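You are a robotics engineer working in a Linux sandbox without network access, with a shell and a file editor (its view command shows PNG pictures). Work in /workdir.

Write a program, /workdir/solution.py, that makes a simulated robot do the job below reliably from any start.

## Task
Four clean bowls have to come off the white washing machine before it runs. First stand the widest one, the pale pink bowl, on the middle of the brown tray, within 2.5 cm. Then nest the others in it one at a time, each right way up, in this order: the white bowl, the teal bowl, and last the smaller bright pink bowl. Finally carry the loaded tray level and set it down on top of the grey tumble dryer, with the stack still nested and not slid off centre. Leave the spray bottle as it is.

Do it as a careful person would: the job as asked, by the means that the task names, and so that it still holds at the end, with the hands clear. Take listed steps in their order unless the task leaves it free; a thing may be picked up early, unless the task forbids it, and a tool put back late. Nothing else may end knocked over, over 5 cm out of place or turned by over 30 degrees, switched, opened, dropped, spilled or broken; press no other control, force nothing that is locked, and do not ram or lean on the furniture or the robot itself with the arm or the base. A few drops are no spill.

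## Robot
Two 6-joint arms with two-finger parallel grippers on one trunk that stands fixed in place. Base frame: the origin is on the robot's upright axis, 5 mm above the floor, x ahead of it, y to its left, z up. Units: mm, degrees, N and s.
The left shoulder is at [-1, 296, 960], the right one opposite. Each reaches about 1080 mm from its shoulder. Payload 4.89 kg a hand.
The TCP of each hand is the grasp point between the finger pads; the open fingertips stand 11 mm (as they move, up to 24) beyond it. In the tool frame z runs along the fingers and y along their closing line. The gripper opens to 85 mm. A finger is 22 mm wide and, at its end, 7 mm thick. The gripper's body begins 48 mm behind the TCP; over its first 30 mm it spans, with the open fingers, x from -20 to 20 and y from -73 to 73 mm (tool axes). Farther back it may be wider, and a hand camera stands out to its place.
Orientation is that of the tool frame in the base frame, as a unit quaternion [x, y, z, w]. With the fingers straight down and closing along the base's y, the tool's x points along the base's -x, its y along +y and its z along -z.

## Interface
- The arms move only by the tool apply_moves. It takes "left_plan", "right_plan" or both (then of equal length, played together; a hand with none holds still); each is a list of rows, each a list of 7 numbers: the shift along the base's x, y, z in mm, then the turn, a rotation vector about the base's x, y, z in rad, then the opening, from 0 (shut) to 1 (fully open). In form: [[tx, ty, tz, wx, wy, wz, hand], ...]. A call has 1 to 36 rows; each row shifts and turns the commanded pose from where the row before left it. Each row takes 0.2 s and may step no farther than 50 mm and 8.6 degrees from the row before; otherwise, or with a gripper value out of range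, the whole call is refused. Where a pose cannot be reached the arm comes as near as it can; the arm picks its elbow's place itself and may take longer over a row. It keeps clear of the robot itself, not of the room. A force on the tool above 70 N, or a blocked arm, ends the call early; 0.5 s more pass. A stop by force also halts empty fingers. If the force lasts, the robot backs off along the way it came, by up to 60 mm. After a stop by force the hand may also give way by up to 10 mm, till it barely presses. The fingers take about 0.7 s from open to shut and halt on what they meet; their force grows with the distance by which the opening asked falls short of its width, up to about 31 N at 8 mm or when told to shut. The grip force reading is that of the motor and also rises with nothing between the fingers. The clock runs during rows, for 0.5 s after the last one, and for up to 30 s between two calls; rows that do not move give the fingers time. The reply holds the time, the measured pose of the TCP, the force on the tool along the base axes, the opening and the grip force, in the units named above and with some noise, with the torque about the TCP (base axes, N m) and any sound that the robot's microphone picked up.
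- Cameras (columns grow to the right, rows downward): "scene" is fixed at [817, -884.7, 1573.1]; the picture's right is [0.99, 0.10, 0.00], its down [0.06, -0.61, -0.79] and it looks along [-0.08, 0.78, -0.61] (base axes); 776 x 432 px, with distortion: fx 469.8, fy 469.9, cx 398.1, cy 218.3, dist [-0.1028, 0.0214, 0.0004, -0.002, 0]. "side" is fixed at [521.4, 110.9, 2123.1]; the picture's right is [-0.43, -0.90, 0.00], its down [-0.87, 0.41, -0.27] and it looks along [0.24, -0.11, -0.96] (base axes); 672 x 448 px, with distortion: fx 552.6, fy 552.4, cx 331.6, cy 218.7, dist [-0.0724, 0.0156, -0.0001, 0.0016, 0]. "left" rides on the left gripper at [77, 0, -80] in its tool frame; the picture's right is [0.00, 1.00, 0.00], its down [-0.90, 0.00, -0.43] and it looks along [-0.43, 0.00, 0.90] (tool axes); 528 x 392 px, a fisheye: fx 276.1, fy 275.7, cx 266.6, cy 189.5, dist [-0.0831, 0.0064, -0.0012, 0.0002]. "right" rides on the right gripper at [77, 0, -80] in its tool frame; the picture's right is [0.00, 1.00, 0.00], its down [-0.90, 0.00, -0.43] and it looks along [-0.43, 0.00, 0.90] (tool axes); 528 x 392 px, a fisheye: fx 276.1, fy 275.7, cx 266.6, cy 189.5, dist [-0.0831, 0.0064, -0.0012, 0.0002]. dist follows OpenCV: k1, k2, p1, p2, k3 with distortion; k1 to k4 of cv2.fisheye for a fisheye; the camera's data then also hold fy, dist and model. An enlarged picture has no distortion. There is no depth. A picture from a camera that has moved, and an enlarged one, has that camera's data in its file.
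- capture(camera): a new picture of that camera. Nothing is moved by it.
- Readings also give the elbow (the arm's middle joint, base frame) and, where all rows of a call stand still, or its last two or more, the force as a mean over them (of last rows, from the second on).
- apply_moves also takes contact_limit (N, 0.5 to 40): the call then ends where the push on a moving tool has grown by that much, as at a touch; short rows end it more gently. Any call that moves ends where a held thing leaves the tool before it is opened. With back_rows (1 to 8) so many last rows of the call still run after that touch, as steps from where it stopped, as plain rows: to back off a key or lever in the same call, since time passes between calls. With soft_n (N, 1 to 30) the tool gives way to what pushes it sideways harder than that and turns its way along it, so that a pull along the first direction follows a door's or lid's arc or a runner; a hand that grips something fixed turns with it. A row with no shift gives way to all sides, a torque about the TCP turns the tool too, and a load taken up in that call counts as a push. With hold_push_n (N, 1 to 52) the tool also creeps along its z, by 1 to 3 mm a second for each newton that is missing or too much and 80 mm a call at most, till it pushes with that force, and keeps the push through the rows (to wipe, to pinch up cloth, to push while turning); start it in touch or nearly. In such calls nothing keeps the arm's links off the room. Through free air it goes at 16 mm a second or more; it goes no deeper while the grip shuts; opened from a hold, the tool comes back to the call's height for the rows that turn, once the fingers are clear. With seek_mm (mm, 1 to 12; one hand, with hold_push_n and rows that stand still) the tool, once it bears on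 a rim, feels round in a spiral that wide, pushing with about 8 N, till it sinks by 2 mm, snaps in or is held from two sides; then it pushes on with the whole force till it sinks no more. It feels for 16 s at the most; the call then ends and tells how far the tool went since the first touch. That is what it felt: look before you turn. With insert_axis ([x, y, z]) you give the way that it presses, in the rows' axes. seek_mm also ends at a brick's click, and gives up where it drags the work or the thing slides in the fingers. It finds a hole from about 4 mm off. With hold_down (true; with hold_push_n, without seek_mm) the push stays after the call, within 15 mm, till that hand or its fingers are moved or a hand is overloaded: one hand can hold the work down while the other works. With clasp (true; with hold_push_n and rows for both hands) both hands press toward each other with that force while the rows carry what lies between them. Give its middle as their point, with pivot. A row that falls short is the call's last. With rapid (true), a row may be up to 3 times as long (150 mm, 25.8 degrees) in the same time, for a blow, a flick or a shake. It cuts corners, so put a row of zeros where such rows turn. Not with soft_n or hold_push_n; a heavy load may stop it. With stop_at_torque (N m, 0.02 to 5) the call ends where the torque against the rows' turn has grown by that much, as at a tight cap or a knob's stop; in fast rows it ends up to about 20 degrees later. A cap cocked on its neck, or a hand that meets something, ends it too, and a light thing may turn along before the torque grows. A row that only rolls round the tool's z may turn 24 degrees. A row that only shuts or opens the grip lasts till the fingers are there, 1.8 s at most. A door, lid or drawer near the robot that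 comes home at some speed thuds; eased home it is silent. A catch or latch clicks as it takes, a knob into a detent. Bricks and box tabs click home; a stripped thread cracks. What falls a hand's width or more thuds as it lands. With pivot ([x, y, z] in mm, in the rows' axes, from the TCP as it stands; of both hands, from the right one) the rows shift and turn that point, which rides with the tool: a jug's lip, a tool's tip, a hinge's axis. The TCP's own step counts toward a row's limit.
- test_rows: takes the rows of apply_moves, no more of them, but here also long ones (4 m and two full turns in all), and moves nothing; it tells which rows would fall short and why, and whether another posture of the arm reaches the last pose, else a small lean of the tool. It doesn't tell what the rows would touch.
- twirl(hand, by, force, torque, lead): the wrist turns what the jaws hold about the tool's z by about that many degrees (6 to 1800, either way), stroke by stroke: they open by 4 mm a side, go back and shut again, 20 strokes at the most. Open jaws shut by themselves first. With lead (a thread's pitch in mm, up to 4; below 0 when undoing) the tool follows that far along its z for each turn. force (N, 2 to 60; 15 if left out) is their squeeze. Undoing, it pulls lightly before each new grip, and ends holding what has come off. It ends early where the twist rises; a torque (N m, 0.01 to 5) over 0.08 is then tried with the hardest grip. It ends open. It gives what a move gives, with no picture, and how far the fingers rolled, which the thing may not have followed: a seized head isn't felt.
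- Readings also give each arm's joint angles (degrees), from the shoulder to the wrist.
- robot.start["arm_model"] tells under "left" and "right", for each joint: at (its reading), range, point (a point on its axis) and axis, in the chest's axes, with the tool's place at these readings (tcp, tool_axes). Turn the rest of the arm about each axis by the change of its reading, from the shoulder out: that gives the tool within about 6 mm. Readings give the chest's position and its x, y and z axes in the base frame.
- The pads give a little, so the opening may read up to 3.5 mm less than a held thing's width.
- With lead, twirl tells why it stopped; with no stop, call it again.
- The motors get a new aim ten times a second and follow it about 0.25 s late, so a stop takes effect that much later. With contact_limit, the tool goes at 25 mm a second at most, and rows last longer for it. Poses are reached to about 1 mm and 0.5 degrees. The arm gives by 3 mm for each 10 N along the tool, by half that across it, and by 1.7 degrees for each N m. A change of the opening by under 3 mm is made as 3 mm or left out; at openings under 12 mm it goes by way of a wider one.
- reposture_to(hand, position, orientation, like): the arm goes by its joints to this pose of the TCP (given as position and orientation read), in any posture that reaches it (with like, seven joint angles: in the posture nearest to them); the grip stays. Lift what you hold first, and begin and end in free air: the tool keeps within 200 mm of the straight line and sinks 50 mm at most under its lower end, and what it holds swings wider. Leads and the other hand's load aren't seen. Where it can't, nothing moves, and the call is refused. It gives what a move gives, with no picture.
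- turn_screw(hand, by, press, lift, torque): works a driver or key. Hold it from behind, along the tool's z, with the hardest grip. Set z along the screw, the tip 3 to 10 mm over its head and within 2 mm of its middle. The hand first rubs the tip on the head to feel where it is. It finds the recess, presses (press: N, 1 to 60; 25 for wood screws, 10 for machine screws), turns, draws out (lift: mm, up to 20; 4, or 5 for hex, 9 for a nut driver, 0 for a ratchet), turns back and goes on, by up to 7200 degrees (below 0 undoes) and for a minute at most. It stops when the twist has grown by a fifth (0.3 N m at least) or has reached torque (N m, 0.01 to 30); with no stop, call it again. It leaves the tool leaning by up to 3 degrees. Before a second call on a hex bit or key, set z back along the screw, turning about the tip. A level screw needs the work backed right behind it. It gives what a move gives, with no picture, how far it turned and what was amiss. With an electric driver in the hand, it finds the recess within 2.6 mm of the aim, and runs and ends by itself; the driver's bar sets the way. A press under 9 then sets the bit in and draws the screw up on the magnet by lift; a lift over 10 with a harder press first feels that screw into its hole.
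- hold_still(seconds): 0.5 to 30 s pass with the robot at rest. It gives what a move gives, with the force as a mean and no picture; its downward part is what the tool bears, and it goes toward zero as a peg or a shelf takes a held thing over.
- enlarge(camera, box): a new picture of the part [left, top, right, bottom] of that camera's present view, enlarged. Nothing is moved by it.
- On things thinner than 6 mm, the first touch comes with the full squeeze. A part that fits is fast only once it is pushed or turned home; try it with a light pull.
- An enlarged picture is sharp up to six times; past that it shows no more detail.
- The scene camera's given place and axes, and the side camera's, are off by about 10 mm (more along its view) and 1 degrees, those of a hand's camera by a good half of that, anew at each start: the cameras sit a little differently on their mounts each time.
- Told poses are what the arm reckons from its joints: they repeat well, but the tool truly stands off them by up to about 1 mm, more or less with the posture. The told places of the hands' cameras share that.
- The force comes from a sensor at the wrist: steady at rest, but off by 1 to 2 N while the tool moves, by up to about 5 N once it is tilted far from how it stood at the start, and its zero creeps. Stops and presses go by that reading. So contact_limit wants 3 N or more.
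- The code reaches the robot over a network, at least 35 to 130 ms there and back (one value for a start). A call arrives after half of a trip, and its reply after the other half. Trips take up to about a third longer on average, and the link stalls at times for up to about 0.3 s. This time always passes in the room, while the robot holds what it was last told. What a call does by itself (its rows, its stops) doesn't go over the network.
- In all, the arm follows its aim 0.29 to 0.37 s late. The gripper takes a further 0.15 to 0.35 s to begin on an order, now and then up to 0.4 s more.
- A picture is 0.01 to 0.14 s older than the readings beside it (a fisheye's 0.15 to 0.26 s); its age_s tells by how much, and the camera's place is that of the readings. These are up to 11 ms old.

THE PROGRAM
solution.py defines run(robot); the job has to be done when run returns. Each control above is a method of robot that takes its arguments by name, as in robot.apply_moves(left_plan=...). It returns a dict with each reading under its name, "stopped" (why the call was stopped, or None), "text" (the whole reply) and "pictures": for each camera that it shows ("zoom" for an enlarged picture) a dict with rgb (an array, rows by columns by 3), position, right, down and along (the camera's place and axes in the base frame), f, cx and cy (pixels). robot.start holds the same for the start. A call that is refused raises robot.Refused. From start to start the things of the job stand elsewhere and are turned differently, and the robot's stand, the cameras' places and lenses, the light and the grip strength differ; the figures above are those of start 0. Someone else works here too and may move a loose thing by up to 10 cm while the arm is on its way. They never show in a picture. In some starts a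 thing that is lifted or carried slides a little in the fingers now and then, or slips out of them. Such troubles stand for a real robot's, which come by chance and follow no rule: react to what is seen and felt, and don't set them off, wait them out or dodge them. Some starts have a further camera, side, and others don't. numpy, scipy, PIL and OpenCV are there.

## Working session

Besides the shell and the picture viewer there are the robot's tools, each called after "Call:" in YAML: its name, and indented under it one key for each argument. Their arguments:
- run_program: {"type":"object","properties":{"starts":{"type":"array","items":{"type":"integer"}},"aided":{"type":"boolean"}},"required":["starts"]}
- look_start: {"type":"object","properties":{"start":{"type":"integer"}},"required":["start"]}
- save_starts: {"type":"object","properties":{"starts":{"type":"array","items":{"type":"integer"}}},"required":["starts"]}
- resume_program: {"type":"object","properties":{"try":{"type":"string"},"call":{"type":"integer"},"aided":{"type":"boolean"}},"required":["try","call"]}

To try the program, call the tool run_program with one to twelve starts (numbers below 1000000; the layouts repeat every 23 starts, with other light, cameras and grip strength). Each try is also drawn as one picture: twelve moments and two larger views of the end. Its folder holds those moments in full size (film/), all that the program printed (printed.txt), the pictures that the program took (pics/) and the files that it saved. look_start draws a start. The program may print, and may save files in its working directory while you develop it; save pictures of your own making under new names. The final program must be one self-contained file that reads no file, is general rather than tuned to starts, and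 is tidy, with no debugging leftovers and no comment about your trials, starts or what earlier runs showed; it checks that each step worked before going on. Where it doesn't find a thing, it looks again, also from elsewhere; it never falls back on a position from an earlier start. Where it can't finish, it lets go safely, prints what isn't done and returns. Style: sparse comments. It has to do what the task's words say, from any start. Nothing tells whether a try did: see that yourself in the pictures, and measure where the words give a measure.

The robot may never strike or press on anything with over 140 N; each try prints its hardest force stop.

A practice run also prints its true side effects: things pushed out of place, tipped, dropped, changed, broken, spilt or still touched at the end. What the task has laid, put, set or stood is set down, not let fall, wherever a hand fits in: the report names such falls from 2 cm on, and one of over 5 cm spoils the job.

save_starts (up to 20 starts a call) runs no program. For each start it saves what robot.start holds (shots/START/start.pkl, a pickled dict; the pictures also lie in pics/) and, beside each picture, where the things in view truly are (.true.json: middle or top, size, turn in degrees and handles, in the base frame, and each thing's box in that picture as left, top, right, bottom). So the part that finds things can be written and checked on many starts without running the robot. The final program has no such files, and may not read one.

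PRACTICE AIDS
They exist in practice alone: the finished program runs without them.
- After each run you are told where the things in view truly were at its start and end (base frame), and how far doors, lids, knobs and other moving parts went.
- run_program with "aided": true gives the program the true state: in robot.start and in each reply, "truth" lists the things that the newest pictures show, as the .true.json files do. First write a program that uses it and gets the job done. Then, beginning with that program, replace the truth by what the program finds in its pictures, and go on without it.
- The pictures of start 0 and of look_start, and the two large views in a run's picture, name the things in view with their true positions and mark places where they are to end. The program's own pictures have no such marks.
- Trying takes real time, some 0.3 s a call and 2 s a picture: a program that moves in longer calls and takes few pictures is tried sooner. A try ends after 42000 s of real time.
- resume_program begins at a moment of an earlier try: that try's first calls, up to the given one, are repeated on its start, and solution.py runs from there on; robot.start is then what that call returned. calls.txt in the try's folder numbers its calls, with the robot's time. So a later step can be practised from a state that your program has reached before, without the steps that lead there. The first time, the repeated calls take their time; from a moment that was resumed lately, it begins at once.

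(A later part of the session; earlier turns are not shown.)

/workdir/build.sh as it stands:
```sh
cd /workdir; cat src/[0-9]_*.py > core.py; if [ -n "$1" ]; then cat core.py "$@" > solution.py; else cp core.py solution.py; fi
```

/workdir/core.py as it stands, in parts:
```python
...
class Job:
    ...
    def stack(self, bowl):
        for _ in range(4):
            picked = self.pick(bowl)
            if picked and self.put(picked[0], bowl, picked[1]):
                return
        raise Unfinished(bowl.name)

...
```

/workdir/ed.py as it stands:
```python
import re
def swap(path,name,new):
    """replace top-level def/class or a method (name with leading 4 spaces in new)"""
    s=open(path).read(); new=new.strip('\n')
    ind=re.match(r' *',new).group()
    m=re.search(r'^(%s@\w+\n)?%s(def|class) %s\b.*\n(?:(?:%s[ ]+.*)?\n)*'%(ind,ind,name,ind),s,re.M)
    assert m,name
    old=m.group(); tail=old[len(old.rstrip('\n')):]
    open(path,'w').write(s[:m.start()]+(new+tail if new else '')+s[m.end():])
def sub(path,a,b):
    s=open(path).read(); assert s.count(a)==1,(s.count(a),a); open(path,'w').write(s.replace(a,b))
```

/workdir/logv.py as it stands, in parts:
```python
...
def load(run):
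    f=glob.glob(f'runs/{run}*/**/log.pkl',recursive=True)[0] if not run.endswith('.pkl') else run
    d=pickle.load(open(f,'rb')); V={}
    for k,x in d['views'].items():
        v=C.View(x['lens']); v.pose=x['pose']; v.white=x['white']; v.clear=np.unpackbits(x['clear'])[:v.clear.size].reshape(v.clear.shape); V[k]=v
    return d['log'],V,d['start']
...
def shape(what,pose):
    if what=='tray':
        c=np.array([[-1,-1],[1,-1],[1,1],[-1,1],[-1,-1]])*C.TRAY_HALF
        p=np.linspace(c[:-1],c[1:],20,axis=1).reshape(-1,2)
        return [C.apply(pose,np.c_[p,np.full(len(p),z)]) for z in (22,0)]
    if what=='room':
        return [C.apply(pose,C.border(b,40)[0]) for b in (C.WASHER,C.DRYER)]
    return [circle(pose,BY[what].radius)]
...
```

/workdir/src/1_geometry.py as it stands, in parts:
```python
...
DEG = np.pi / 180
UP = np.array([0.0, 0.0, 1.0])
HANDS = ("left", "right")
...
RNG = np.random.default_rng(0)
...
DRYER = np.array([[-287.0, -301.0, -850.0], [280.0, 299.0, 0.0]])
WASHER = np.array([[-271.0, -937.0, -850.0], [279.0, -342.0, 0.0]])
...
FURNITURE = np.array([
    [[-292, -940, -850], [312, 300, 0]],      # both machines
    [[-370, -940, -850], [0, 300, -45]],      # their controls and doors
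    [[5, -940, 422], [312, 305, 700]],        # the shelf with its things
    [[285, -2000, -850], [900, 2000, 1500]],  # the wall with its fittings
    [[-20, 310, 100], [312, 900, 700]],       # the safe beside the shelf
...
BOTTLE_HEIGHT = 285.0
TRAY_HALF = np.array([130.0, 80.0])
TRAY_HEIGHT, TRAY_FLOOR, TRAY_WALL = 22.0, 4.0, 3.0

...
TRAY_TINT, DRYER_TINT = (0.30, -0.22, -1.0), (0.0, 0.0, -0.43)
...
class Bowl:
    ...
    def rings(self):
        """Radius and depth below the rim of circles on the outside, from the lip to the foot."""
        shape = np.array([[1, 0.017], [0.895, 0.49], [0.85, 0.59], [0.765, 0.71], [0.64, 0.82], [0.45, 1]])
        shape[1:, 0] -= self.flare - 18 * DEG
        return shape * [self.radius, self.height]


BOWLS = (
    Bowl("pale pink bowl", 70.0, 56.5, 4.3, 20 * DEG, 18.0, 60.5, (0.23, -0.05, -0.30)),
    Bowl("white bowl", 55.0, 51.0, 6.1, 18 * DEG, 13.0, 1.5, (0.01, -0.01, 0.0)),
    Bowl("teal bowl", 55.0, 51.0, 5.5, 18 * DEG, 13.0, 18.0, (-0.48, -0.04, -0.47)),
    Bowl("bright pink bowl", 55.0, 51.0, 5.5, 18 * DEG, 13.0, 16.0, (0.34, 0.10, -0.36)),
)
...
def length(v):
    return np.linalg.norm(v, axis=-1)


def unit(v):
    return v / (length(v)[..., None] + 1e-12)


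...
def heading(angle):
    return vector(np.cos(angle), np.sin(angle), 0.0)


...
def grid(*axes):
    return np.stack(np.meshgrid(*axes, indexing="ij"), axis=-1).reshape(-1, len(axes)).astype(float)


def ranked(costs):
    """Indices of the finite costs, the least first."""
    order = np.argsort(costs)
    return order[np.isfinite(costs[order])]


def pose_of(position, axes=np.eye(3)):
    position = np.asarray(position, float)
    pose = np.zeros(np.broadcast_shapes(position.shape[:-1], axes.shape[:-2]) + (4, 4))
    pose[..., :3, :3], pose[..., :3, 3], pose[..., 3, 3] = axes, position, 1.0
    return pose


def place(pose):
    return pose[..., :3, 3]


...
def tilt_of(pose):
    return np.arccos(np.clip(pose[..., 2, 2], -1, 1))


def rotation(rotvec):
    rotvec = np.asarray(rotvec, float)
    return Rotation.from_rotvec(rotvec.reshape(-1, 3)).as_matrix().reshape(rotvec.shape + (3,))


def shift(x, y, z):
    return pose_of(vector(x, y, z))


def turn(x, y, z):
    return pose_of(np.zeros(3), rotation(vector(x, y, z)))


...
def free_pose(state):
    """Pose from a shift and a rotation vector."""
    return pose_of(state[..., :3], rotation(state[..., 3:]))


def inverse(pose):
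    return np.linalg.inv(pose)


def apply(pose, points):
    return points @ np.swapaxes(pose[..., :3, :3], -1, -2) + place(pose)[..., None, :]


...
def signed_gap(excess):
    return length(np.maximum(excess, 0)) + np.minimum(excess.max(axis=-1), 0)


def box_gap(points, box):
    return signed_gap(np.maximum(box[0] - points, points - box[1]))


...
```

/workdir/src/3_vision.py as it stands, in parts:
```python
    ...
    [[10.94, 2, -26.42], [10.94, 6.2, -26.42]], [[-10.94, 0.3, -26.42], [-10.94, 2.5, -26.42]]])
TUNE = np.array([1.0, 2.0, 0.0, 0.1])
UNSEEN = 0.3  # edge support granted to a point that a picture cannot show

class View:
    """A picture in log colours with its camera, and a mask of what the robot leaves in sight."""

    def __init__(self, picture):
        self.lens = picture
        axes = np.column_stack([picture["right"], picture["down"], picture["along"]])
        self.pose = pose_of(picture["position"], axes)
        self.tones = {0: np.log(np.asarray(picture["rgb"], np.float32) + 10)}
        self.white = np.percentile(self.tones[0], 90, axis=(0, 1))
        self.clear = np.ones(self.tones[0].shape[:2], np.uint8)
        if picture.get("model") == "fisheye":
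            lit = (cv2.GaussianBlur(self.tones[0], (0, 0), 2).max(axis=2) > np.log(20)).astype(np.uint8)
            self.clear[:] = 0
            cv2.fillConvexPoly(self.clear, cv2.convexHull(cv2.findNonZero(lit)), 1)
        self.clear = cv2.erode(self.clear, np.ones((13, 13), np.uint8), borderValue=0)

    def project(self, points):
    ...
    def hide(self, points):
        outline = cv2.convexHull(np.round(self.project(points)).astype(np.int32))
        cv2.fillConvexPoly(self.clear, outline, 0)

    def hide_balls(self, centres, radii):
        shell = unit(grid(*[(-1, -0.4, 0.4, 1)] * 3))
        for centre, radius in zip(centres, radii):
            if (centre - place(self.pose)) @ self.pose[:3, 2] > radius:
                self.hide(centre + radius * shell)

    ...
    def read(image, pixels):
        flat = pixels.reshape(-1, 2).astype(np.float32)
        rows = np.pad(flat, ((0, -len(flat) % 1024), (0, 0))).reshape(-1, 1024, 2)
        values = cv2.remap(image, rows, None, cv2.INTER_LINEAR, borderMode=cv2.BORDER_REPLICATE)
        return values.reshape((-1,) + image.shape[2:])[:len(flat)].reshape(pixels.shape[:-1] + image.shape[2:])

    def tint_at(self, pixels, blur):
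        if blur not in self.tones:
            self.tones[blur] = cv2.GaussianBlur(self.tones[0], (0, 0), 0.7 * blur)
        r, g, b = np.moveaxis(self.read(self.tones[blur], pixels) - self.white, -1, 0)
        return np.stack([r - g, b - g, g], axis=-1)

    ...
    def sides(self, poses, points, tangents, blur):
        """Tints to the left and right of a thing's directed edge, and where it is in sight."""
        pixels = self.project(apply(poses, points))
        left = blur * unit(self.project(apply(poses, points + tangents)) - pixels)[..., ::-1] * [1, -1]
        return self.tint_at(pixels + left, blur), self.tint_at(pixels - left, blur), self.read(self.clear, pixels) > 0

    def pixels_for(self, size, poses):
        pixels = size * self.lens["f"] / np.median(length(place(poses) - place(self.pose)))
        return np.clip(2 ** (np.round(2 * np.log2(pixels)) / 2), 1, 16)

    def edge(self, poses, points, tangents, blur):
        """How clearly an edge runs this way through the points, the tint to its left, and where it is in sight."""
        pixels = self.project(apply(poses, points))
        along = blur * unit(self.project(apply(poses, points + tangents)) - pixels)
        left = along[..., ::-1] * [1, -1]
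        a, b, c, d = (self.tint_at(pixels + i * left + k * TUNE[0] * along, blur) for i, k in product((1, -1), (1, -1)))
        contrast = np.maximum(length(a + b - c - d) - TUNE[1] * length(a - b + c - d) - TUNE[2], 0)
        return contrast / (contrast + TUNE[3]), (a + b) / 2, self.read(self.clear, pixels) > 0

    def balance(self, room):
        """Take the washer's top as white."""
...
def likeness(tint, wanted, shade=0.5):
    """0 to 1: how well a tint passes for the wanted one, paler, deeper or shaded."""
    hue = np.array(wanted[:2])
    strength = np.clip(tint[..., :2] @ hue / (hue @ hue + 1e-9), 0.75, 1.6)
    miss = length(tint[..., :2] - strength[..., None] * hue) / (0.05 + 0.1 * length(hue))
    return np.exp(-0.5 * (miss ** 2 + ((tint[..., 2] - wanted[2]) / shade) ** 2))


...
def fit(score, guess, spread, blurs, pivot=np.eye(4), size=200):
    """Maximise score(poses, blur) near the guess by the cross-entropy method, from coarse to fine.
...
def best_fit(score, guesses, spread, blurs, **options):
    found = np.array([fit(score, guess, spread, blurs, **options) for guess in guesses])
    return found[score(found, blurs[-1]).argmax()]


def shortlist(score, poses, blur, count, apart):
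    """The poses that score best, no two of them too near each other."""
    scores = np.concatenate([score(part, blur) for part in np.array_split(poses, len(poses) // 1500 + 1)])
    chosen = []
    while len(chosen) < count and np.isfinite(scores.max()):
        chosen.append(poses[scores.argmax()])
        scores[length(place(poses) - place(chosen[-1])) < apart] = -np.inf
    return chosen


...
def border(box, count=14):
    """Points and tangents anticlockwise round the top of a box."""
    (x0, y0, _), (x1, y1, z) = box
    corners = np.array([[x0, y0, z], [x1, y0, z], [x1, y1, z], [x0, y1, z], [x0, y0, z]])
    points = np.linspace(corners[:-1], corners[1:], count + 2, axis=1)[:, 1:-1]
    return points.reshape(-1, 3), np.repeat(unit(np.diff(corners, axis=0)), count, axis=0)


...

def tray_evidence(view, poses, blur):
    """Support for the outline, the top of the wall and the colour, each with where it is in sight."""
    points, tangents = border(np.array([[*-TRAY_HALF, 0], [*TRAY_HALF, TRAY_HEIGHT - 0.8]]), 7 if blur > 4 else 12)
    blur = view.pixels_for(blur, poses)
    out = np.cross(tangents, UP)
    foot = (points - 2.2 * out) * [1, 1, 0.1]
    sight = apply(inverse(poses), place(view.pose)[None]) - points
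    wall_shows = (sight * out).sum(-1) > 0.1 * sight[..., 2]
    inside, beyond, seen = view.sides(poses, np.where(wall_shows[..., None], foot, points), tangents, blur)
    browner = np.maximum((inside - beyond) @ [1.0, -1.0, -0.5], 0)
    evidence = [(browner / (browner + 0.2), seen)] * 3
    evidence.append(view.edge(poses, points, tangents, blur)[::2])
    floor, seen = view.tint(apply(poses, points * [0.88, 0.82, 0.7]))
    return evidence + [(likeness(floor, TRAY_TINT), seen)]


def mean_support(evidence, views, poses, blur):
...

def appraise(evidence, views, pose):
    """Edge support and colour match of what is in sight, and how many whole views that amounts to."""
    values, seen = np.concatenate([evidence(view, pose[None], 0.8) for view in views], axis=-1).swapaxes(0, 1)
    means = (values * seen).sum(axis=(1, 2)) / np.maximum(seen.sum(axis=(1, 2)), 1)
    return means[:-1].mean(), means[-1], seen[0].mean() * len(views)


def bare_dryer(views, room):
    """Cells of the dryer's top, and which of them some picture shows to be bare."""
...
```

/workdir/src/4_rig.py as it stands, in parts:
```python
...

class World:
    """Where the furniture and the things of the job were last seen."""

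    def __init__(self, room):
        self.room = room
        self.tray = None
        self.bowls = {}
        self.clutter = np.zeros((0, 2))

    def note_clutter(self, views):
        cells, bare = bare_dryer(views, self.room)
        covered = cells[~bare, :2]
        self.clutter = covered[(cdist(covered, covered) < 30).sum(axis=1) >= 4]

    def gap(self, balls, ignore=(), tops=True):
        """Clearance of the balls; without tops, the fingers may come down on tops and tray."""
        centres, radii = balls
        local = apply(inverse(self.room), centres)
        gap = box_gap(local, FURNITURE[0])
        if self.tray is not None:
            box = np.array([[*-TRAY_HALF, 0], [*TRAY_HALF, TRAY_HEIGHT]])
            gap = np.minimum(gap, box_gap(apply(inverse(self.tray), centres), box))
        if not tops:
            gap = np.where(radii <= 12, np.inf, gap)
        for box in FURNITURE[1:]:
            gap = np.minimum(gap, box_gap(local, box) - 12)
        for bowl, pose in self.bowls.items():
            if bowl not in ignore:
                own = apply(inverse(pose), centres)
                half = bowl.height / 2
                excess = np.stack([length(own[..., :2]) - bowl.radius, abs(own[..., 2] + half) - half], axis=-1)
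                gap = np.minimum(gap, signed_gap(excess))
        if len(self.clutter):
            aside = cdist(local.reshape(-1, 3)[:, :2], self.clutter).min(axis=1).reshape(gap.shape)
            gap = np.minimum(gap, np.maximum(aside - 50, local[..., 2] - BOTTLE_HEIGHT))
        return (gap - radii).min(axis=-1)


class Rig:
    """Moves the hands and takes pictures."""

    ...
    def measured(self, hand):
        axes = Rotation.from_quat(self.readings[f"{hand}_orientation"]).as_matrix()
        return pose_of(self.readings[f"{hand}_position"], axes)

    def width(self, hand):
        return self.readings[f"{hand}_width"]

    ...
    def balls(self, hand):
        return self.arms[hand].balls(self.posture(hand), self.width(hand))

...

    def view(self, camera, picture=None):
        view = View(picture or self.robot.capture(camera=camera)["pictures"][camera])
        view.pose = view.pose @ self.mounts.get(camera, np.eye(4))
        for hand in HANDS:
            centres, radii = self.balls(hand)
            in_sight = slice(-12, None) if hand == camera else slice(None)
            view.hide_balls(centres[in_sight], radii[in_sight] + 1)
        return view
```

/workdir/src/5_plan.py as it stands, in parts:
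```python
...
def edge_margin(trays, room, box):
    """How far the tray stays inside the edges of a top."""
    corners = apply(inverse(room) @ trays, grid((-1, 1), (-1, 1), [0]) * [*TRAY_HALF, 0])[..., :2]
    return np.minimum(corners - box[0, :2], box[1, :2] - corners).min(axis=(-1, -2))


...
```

```bash
cd /workdir && python - <<'EOF'
from ed import *
f='src/3_vision.py'
swap(f,'edge','''
    def edge(self, poses, points, tangents, blur):
        """How clearly an edge runs this way through the points, the tint to its left, and where it is in sight."""
        pixels = self.project(apply(poses, points))
        along = blur * unit(self.project(apply(poses, points + tangents)) - pixels)
        left = along[..., ::-1] * [1, -1]
        a, b, c, d = (self.tint_at(pixels + i * left + k * along, blur) for i, k in product((1, -1), (1.2, -1.2)))
        contrast = np.maximum(length(a + b - c - d) - 2 * length(a - b + c - d) - TUNE[0], 0)
        return contrast / (contrast + TUNE[1]), (a + b) / 2, self.read(self.clear, pixels) > 0
''')
sub(f,'[1.0, 2.0, 0.0, 0.1]','[0.01, 0.08]')
sub(f,'''    def __init__(self, picture):
        self.lens = picture''','''    def __init__(self, picture, camera=None):
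        self.lens, self.camera = picture, camera''')
swap(f,'tray_evidence','''
def tray_evidence(view, poses, blur):
    """Support for the outline of the sides and of the ends and for the colour, each with where it is in sight."""
    points, tangents = border(np.array([[*-TRAY_HALF, 0], [*TRAY_HALF, TRAY_HEIGHT - 0.8]]), 6 if blur > 4 else 12)
    out = np.cross(tangents, UP)
    foot = (points - 2.2 * out) * [1, 1, 0.1]
    sight = apply(inverse(poses), place(view.pose)[None]) - points
    outline = np.where(((sight * out).sum(-1) > 0.1 * sight[..., 2])[..., None], foot, points)
    inside, beyond, seen = view.sides(poses, outline, tangents, view.pixels_for(blur, poses))
    browner = np.maximum((inside - beyond) @ [1.0, -1.0, -0.5], 0)
    browner /= browner + 0.15
    ends = out[:, 0] != 0
    floor, floor_seen = view.tint(apply(poses, points * [0.88, 0.82, 0.7]))
    return [(browner[:, ~ends], seen[:, ~ends]), (browner[:, ends], seen[:, ends]),
            (likeness(floor, TRAY_TINT), floor_seen)]
''')
swap(f,'appraise','''
def appraise(evidence, views, pose):
    """For each kind of evidence: the support where it is in sight, and how many whole views that amounts to."""
    parts = [np.concatenate(part, axis=-1) for part in zip(*(evidence(view, pose[None], FINE[-1]) for view in views))]
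    return np.array([[(values * seen).sum() / max(seen.sum(), 1), seen.mean() * len(views)] for values, seen in parts]).T
''')
sub(f,'UNSEEN = 0.3 ','FINE = (3, 2, 2, 1.4, 1.4, 1, 1, 0.7, 0.7)  # blurs in mm\nUNSEEN = 0.3 ')
g='src/1_geometry.py'
sub(g,'''        return shape * [self.radius, self.height]
''','''        return shape * [self.radius, self.height]

    def hull(self, margin):
        radii, depths = self.rings.T[..., None, None]
        return ((radii + margin) * heading(np.arange(0, 360, 15) * DEG) - depths * UP).reshape(-1, 3)
''')
sub(g,'''def ranked(costs):''','''def apart(a, b):
    """Distance seen from above."""
    return length((a - b)[..., :2])


def ranked(costs):''')
sub(g,'''def inverse(pose):''','''def righted(pose):
    """The pose turned upright by the shortest way."""
    return pose_of(place(pose), rotation(unit(np.cross(pose[:3, 2], UP)) * tilt_of(pose)) @ pose[:3, :3])


def inverse(pose):''')
s=open(f).read().replace('def shortlist(score, poses, blur, count, apart):','def shortlist(score, poses, blur, count, spacing):').replace('< apart] = -np.inf','< spacing] = -np.inf'); open(f,'w').write(s)

r='src/4_rig.py'
swap(r,'World','''
class World:
    """Where the furniture and the things of the job were last seen."""

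    def __init__(self, room):
        self.room = room
        self.tray = None
        self.bowls = {}
        self.clutter = np.zeros((0, 2))

    @property
    def top(self):
        return place(self.room)[2]

    def spot(self, box, ahead, left):
        """A point on a top, by its shares of the depth and of the width."""
        return apply(self.room, box[0] + np.array([[ahead, left, 1]]) * (box[1] - box[0]))[0]

    def inset(self, points):
        """How far points lie inside the edges of the washer's or the dryer's top."""
        local = apply(inverse(self.room), points)[..., :2]
        return -np.minimum(box_gap(local, WASHER[:, :2]), box_gap(local, DRYER[:, :2]))

    def off_tray(self, points):
        return box_gap(apply(inverse(self.tray), points)[..., :2], [-TRAY_HALF, TRAY_HALF])

    def stack_at(self, point):
        """The bowls at a point, from the lowest up."""
        here = [bowl for bowl, pose in self.bowls.items() if apart(place(pose), point) < 35]
        return sorted(here, key=lambda bowl: place(self.bowls[bowl])[2] - bowl.height)

    def uppermost(self, bowl):
        return self.stack_at(place(self.bowls[bowl]))[-1]

    def seat(self, bowl):
        """Where the middle of the bowl's rim belongs."""
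        index = BOWLS.index(bowl)
        return place(self.bowls[BOWLS[index - 1]] if index else self.tray) + bowl.rise * UP

    def is_seated(self, bowl):
        pose, seat = self.bowls[bowl], self.seat(bowl)
        play = 10 if self.uppermost(bowl) == bowl else 19
        return apart(place(pose), seat) < play and abs(place(pose) - seat)[2] < 6 and tilt_of(pose) < 8 * DEG

    def is_delivered(self):
        return edge_margin(self.tray, self.room, DRYER) > 0

    def move_bowl(self, bowl, pose):
        """Note a bowl's pose; those that it sits in snugly must be right under it."""
        self.bowls[bowl] = pose
        under = BOWLS[:BOWLS.index(bowl)]
        offset = place(pose) - self.seat(bowl) if under and under[-1] in self.bowls else 100 * UP
        if abs(offset[2]) < 5 and length(offset) < 40 and tilt_of(pose) < 5 * DEG:
            for other in set(self.stack_at(place(self.bowls[under[-1]]))) - {bowl}:
                self.bowls[other] = shift(*offset[:2], 0) @ self.bowls[other]

    def move_tray(self, pose):
        """Note the tray's pose; if it has really moved, so has its load."""
        if self.tray is not None and length(apply(pose, TRAY_CORNERS) - apply(self.tray, TRAY_CORNERS)).max() > 6:
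            self.bowls = {bowl: pose @ inverse(self.tray) @ own if self.off_tray(place(own)[None]) < 0 else own
                          for bowl, own in self.bowls.items()}
        self.tray = pose

    def note_clutter(self, views):
        cells, bare = bare_dryer(views, self.room)
        covered = cells[~bare, :2]
        self.clutter = covered[(cdist(covered, covered) < 30).sum(axis=1) >= 4]

    def gap(self, balls, ignore=(), tops=True):
        """Clearance of the balls; without tops, the fingers may come down on tops and tray."""
        centres, radii = balls
        local = apply(inverse(self.room), centres)
        gap = box_gap(local, FURNITURE[0])
        if self.tray is not None:
            box = np.array([[*-TRAY_HALF, 0], [*TRAY_HALF, TRAY_HEIGHT]])
            gap = np.minimum(gap, box_gap(apply(inverse(self.tray), centres), box))
        if not tops:
            gap = np.where(radii <= 12, np.inf, gap)
        if len(self.bowls) < len(BOWLS) - 1:
            gap = np.minimum(gap, box_gap(local, WASHER + BOWLS[0].height * UP))
        for box in FURNITURE[1:]:
            gap = np.minimum(gap, box_gap(local, box) - 12)
        for bowl, pose in self.bowls.items():
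            if bowl not in ignore:
                own = apply(inverse(pose), centres)
                half = bowl.height / 2
                excess = np.stack([length(own[..., :2]) - bowl.radius, abs(own[..., 2] + half) - half], axis=-1)
                gap = np.minimum(gap, signed_gap(excess))
        if len(self.clutter):
            aside = cdist(local.reshape(-1, 3)[:, :2], self.clutter).min(axis=1).reshape(gap.shape)
            gap = np.minimum(gap, np.maximum(aside - 50, local[..., 2] - BOTTLE_HEIGHT))
        return (gap - radii).min(axis=-1)
''')
sub(g,'TRAY_HEIGHT, TRAY_FLOOR','TRAY_CORNERS = np.array([[1, 1, 0], [-1, 1, 0], [-1, -1, 0], [1, -1, 0]]) * [*TRAY_HALF, 0]\nTRAY_HEIGHT, TRAY_FLOOR')
sub('src/5_plan.py','grid((-1, 1), (-1, 1), [0]) * [*TRAY_HALF, 0])','TRAY_CORNERS)')
swap(r,'view','''
    def view(self, camera, picture=None):
        view = View(picture or self.robot.capture(camera=camera)["pictures"][camera], camera)
        if camera in self.mounts:
            view.pose = self.measured(camera) @ self.mounts[camera] @ inverse(self.measured(camera)) @ view.pose
        for hand in HANDS:
            centres, radii = self.balls(hand)
            in_sight = slice(-12, None) if hand == camera else slice(None)
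            view.hide_balls(centres[in_sight], radii[in_sight] + 2)
        return view

    def enlarged(self, view, points):
        """A sharper view of some points from a camera that has not moved since the given view."""
        pixels, size = view.project(points), np.array(view.clear.shape[::-1])
        low = np.clip(pixels.min(axis=0), 0, size - 40)
        box = np.r_[low, np.clip(pixels.max(axis=0), low + 40, size)].astype(int).tolist()
        close = self.view(view.camera, self.robot.enlarge(camera=view.camera, box=box)["pictures"]["zoom"])
        tones = [each.read(each.tones[0], each.project(points)) for each in (close, view)]
        close.white = view.white + np.median(tones[0] - tones[1], axis=0)
        return close

    def calibrate(self, hand, picture=None):
        """Find how the hand's camera really sits from where it sees the open finger pads."""
        view, tool, opening = self.view(hand, picture), self.measured(hand), self.width(hand)
        score = partial(pad_score, [view, view], opening)
        offsets = grid(np.arange(-16, 17), np.arange(-16, 17), np.arange(-32, 33, 2)) @ view.pose[:3, :3].T
        seen = best_fit(score, shortlist(score, pose_of(offsets) @ tool, 2, 6, 1), (1, 1, 1, 0, 0, 0), (2, 2, 1, 1, 1))
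        pads = [apply(seen, grid((-16, 16), (38 * side, 55 * side), (-30, 16))) for side in (-1, 1)]
        score = partial(pad_score, [self.enlarged(view, pad) for pad in pads], opening)
        seen = best_fit(score, [seen] * 8, (0.8, 0.8, 0.8, 0.5, 0.5, 0.5), [4, 4, 4, 2, 2, 2] + [1] * 12)
        if score(seen[None], 1)[0] > 0.5:
            self.mounts[hand] = inverse(seen) @ tool
        return hand in self.mounts
''')
EOF
cat > src/4x_look.py <<'EOF'
class Lookout:
    """Finds the tray and the bowls in pictures and keeps the world up to date."""

    def __init__(self, rig, world):
        self.rig, self.world = rig, world
        self.missing = set(BOWLS)

    def look(self, *hands):
        views = [self.rig.view(hand) for hand in hands]
        for view in views:
            view.balance(self.world.room)
        return views

    def screened(self, view, target=None, pose=None):
        """The view without the other bowls; given the target's pose, only without those in front of it."""
        view = copy(view)
        view.clear = view.clear.copy()
        for bowl, own in self.world.bowls.items():
            if bowl != target and (pose is None or length(place(own - view.pose)) < length(place(pose - view.pose)) - 10):
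                view.hide(apply(own, bowl.hull(4)))
        return view

    def tray_guesses(self, views):
        if self.world.tray is not None:
            yield [self.world.tray] * 2
        spots = grid(np.arange(WASHER[0, 0], WASHER[1, 0], 18), np.arange(WASHER[0, 1], DRYER[1, 1], 18), [0])
        spots, brown = apply(self.world.room, spots), 0.0
        for view in views:
            tint, seen = view.tint(spots[:, None] + grid(*[np.linspace(-110, 110, 9)] * 2, [10]))
            brown = brown + (likeness(tint, TRAY_TINT) * seen).mean(axis=-1)
        poses = pose_of(spots[np.argsort(-brown)[:300], None]) @ turn(0, 0, np.arange(0, 180, 9) * DEG)
        yield shortlist(partial(mean_support, tray_evidence, views), poses.reshape(-1, 4, 4), 10, 5, 25)

    def locate_tray(self, views):
        views = [self.screened(view) for view in views]
        known = self.world.tray
        for guesses in self.tray_guesses(views):
            spread = (10, 10, 6 if known is None else 0, 0, 0, 4)
            pose = best_fit(partial(mean_support, tray_evidence, views), guesses, spread, (8, 6, 4) + FINE)
            values, shown = appraise(tray_evidence, views, pose)
            if self.tray_ok(views, pose, values, shown):
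                flipped = known is not None and pose[:3, 0] @ known[:3, 0] < 0
                self.world.move_tray(pose @ turn(0, 0, flipped * np.pi))
                return True
        return False

    def tray_ok(self, views, pose, values, shown):
        return values.min() > 0.42 and shown.min() > 0.15

    def bowl_ok(self, bowl, views, pose, values, shown):
        return values[:3].mean() > 0.42 and values[3] > 0.45 and shown[1] > 0.45

    def evidence(self, bowl, pose):
        """The test for the bowl at about this pose, where another one may hide its body."""
        beside = [own for other, own in self.world.bowls.items() if other != bowl and apart(place(own), place(pose)) < 60]
        return partial(bowl_evidence, bowl, any(place(pose - own)[2] < bowl.height - 10 for own in beside))

    def measure_bowl(self, bowl, views, guess, spread=(5, 5, 3, 2, 2, 0), **options):
        """The bowl's exact pose near the guess, from the camera that sees it best; None if it is not there."""
        evidence = self.evidence(bowl, guess)
        shown = [appraise(evidence, [self.screened(view, bowl, guess)], guess)[1, 1] for view in views]
        scales = [view.lens["f"] / length(place(guess - view.pose)) for view in views]
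        best = np.argmax(np.power(shown, 4) * scales)
        if shown[best] < 0.45:
            return None
        view = views[best] if scales[best] > 1.3 else self.rig.enlarged(views[best], apply(guess, bowl.hull(25)))
        views = [self.screened(view, bowl, guess)]
        pose = best_fit(partial(mean_support, evidence, views), [guess] * 4, spread, FINE, **options)
        values, shown = appraise(evidence, views, pose)
        return pose if self.bowl_ok(bowl, views, pose, values, shown) else None

    def bowl_guesses(self, bowl, views):
        """Likely poses: where it was, standing anywhere on the tops, or fallen near where it was."""
        world, last = self.world, self.world.bowls.get(bowl)
        if last is not None:
            yield last
        spots = grid(np.arange(WASHER[0, 0], WASHER[1, 0], 6), np.arange(WASHER[0, 1], DRYER[1, 1], 6), [bowl.height])
        spots = apply(world.room, spots[spots[:, 1] < WASHER[1, 1]] if last is None else spots)
        if last is not None:
            spots = spots[apart(spots, place(last)) < 300]
        for other, pose in world.bowls.items():
            spots = spots[(apart(spots, place(pose)) > 95) | (other == bowl)]
        spots[world.off_tray(spots) < 0, 2] += TRAY_FLOOR
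        score = partial(mean_support, partial(bowl_evidence, bowl, False), [self.screened(view, bowl) for view in views])
        yield from self.likeliest(score, pose_of(spots), (4, 4, 2, 0, 0, 0))
        if last is not None:
            states = RNG.normal((*place(last)[:2], world.top + 75, 0, 0, 0), (55, 55, 18, 0.3, 0.3, 0), (30000, 6))
            score = partial(mean_support, partial(bowl_evidence, bowl, True), views)
            yield from self.likeliest(score, free_pose(states), (10, 10, 10, 12, 12, 0))

    @staticmethod
    def likeliest(score, poses, spread):
        rough = shortlist(score, poses, 0.6 * spread[0], 10, 15)
        found = np.array([fit(score, pose, spread, (0.6 * spread[0],) + FINE, size=100) for pose in rough])
        return [pose for pose in shortlist(score, found, 1, 3, 15) if score(pose[None], 1)[0] > UNSEEN + 0.03]

    def locate_bowl(self, bowl, views, earlier=()):
        """Find the bowl with the cameras where they now are; earlier views help to guess."""
        self.missing.add(bowl)
        for guess in self.bowl_guesses(bowl, [*views, *earlier]):
            pose = self.measure_bowl(bowl, views, guess)
            if pose is not None:
                self.world.move_bowl(bowl, righted(pose) if tilt_of(pose) < 4 * DEG else pose)
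                self.missing.remove(bowl)
                return True
        return False

    def review(self, views, held=None):
        """Look for any bowl that the views show to be gone from its place."""
        for bowl, pose in list(self.world.bowls.items()):
            if bowl != held and [other for other in self.world.stack_at(place(pose)) if other != held][-1] == bowl:
                evidence, clear = self.evidence(bowl, pose), [self.screened(view, bowl, pose) for view in views]
                pose = fit(partial(mean_support, evidence, clear), pose, (2, 2, 1, 0, 0, 0), FINE[3:], size=50)
                values, shown = appraise(evidence, clear, pose)
                if self.gone(bowl, clear, pose, values, shown):
                    self.locate_bowl(bowl, views)

    def gone(self, bowl, views, pose, values, shown):
        return shown[1] > 0.7 and (values[:3].mean() < 0.25 or values[3] < 0.3)


EOF
sed -i 's/src\/\[0-9\]_\*.py/src\/1_*.py src\/2_*.py src\/3_*.py src\/4_*.py src\/4x_*.py src\/5_*.py src\/6_*.py/' build.sh; cat build.sh
```

```text
cd /workdir; cat src/1_*.py src/2_*.py src/3_*.py src/4_*.py src/4x_*.py src/5_*.py src/6_*.py > core.py; if [ -n "$1" ]; then cat core.py "$@" > solution.py; else cp core.py solution.py; fi
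```

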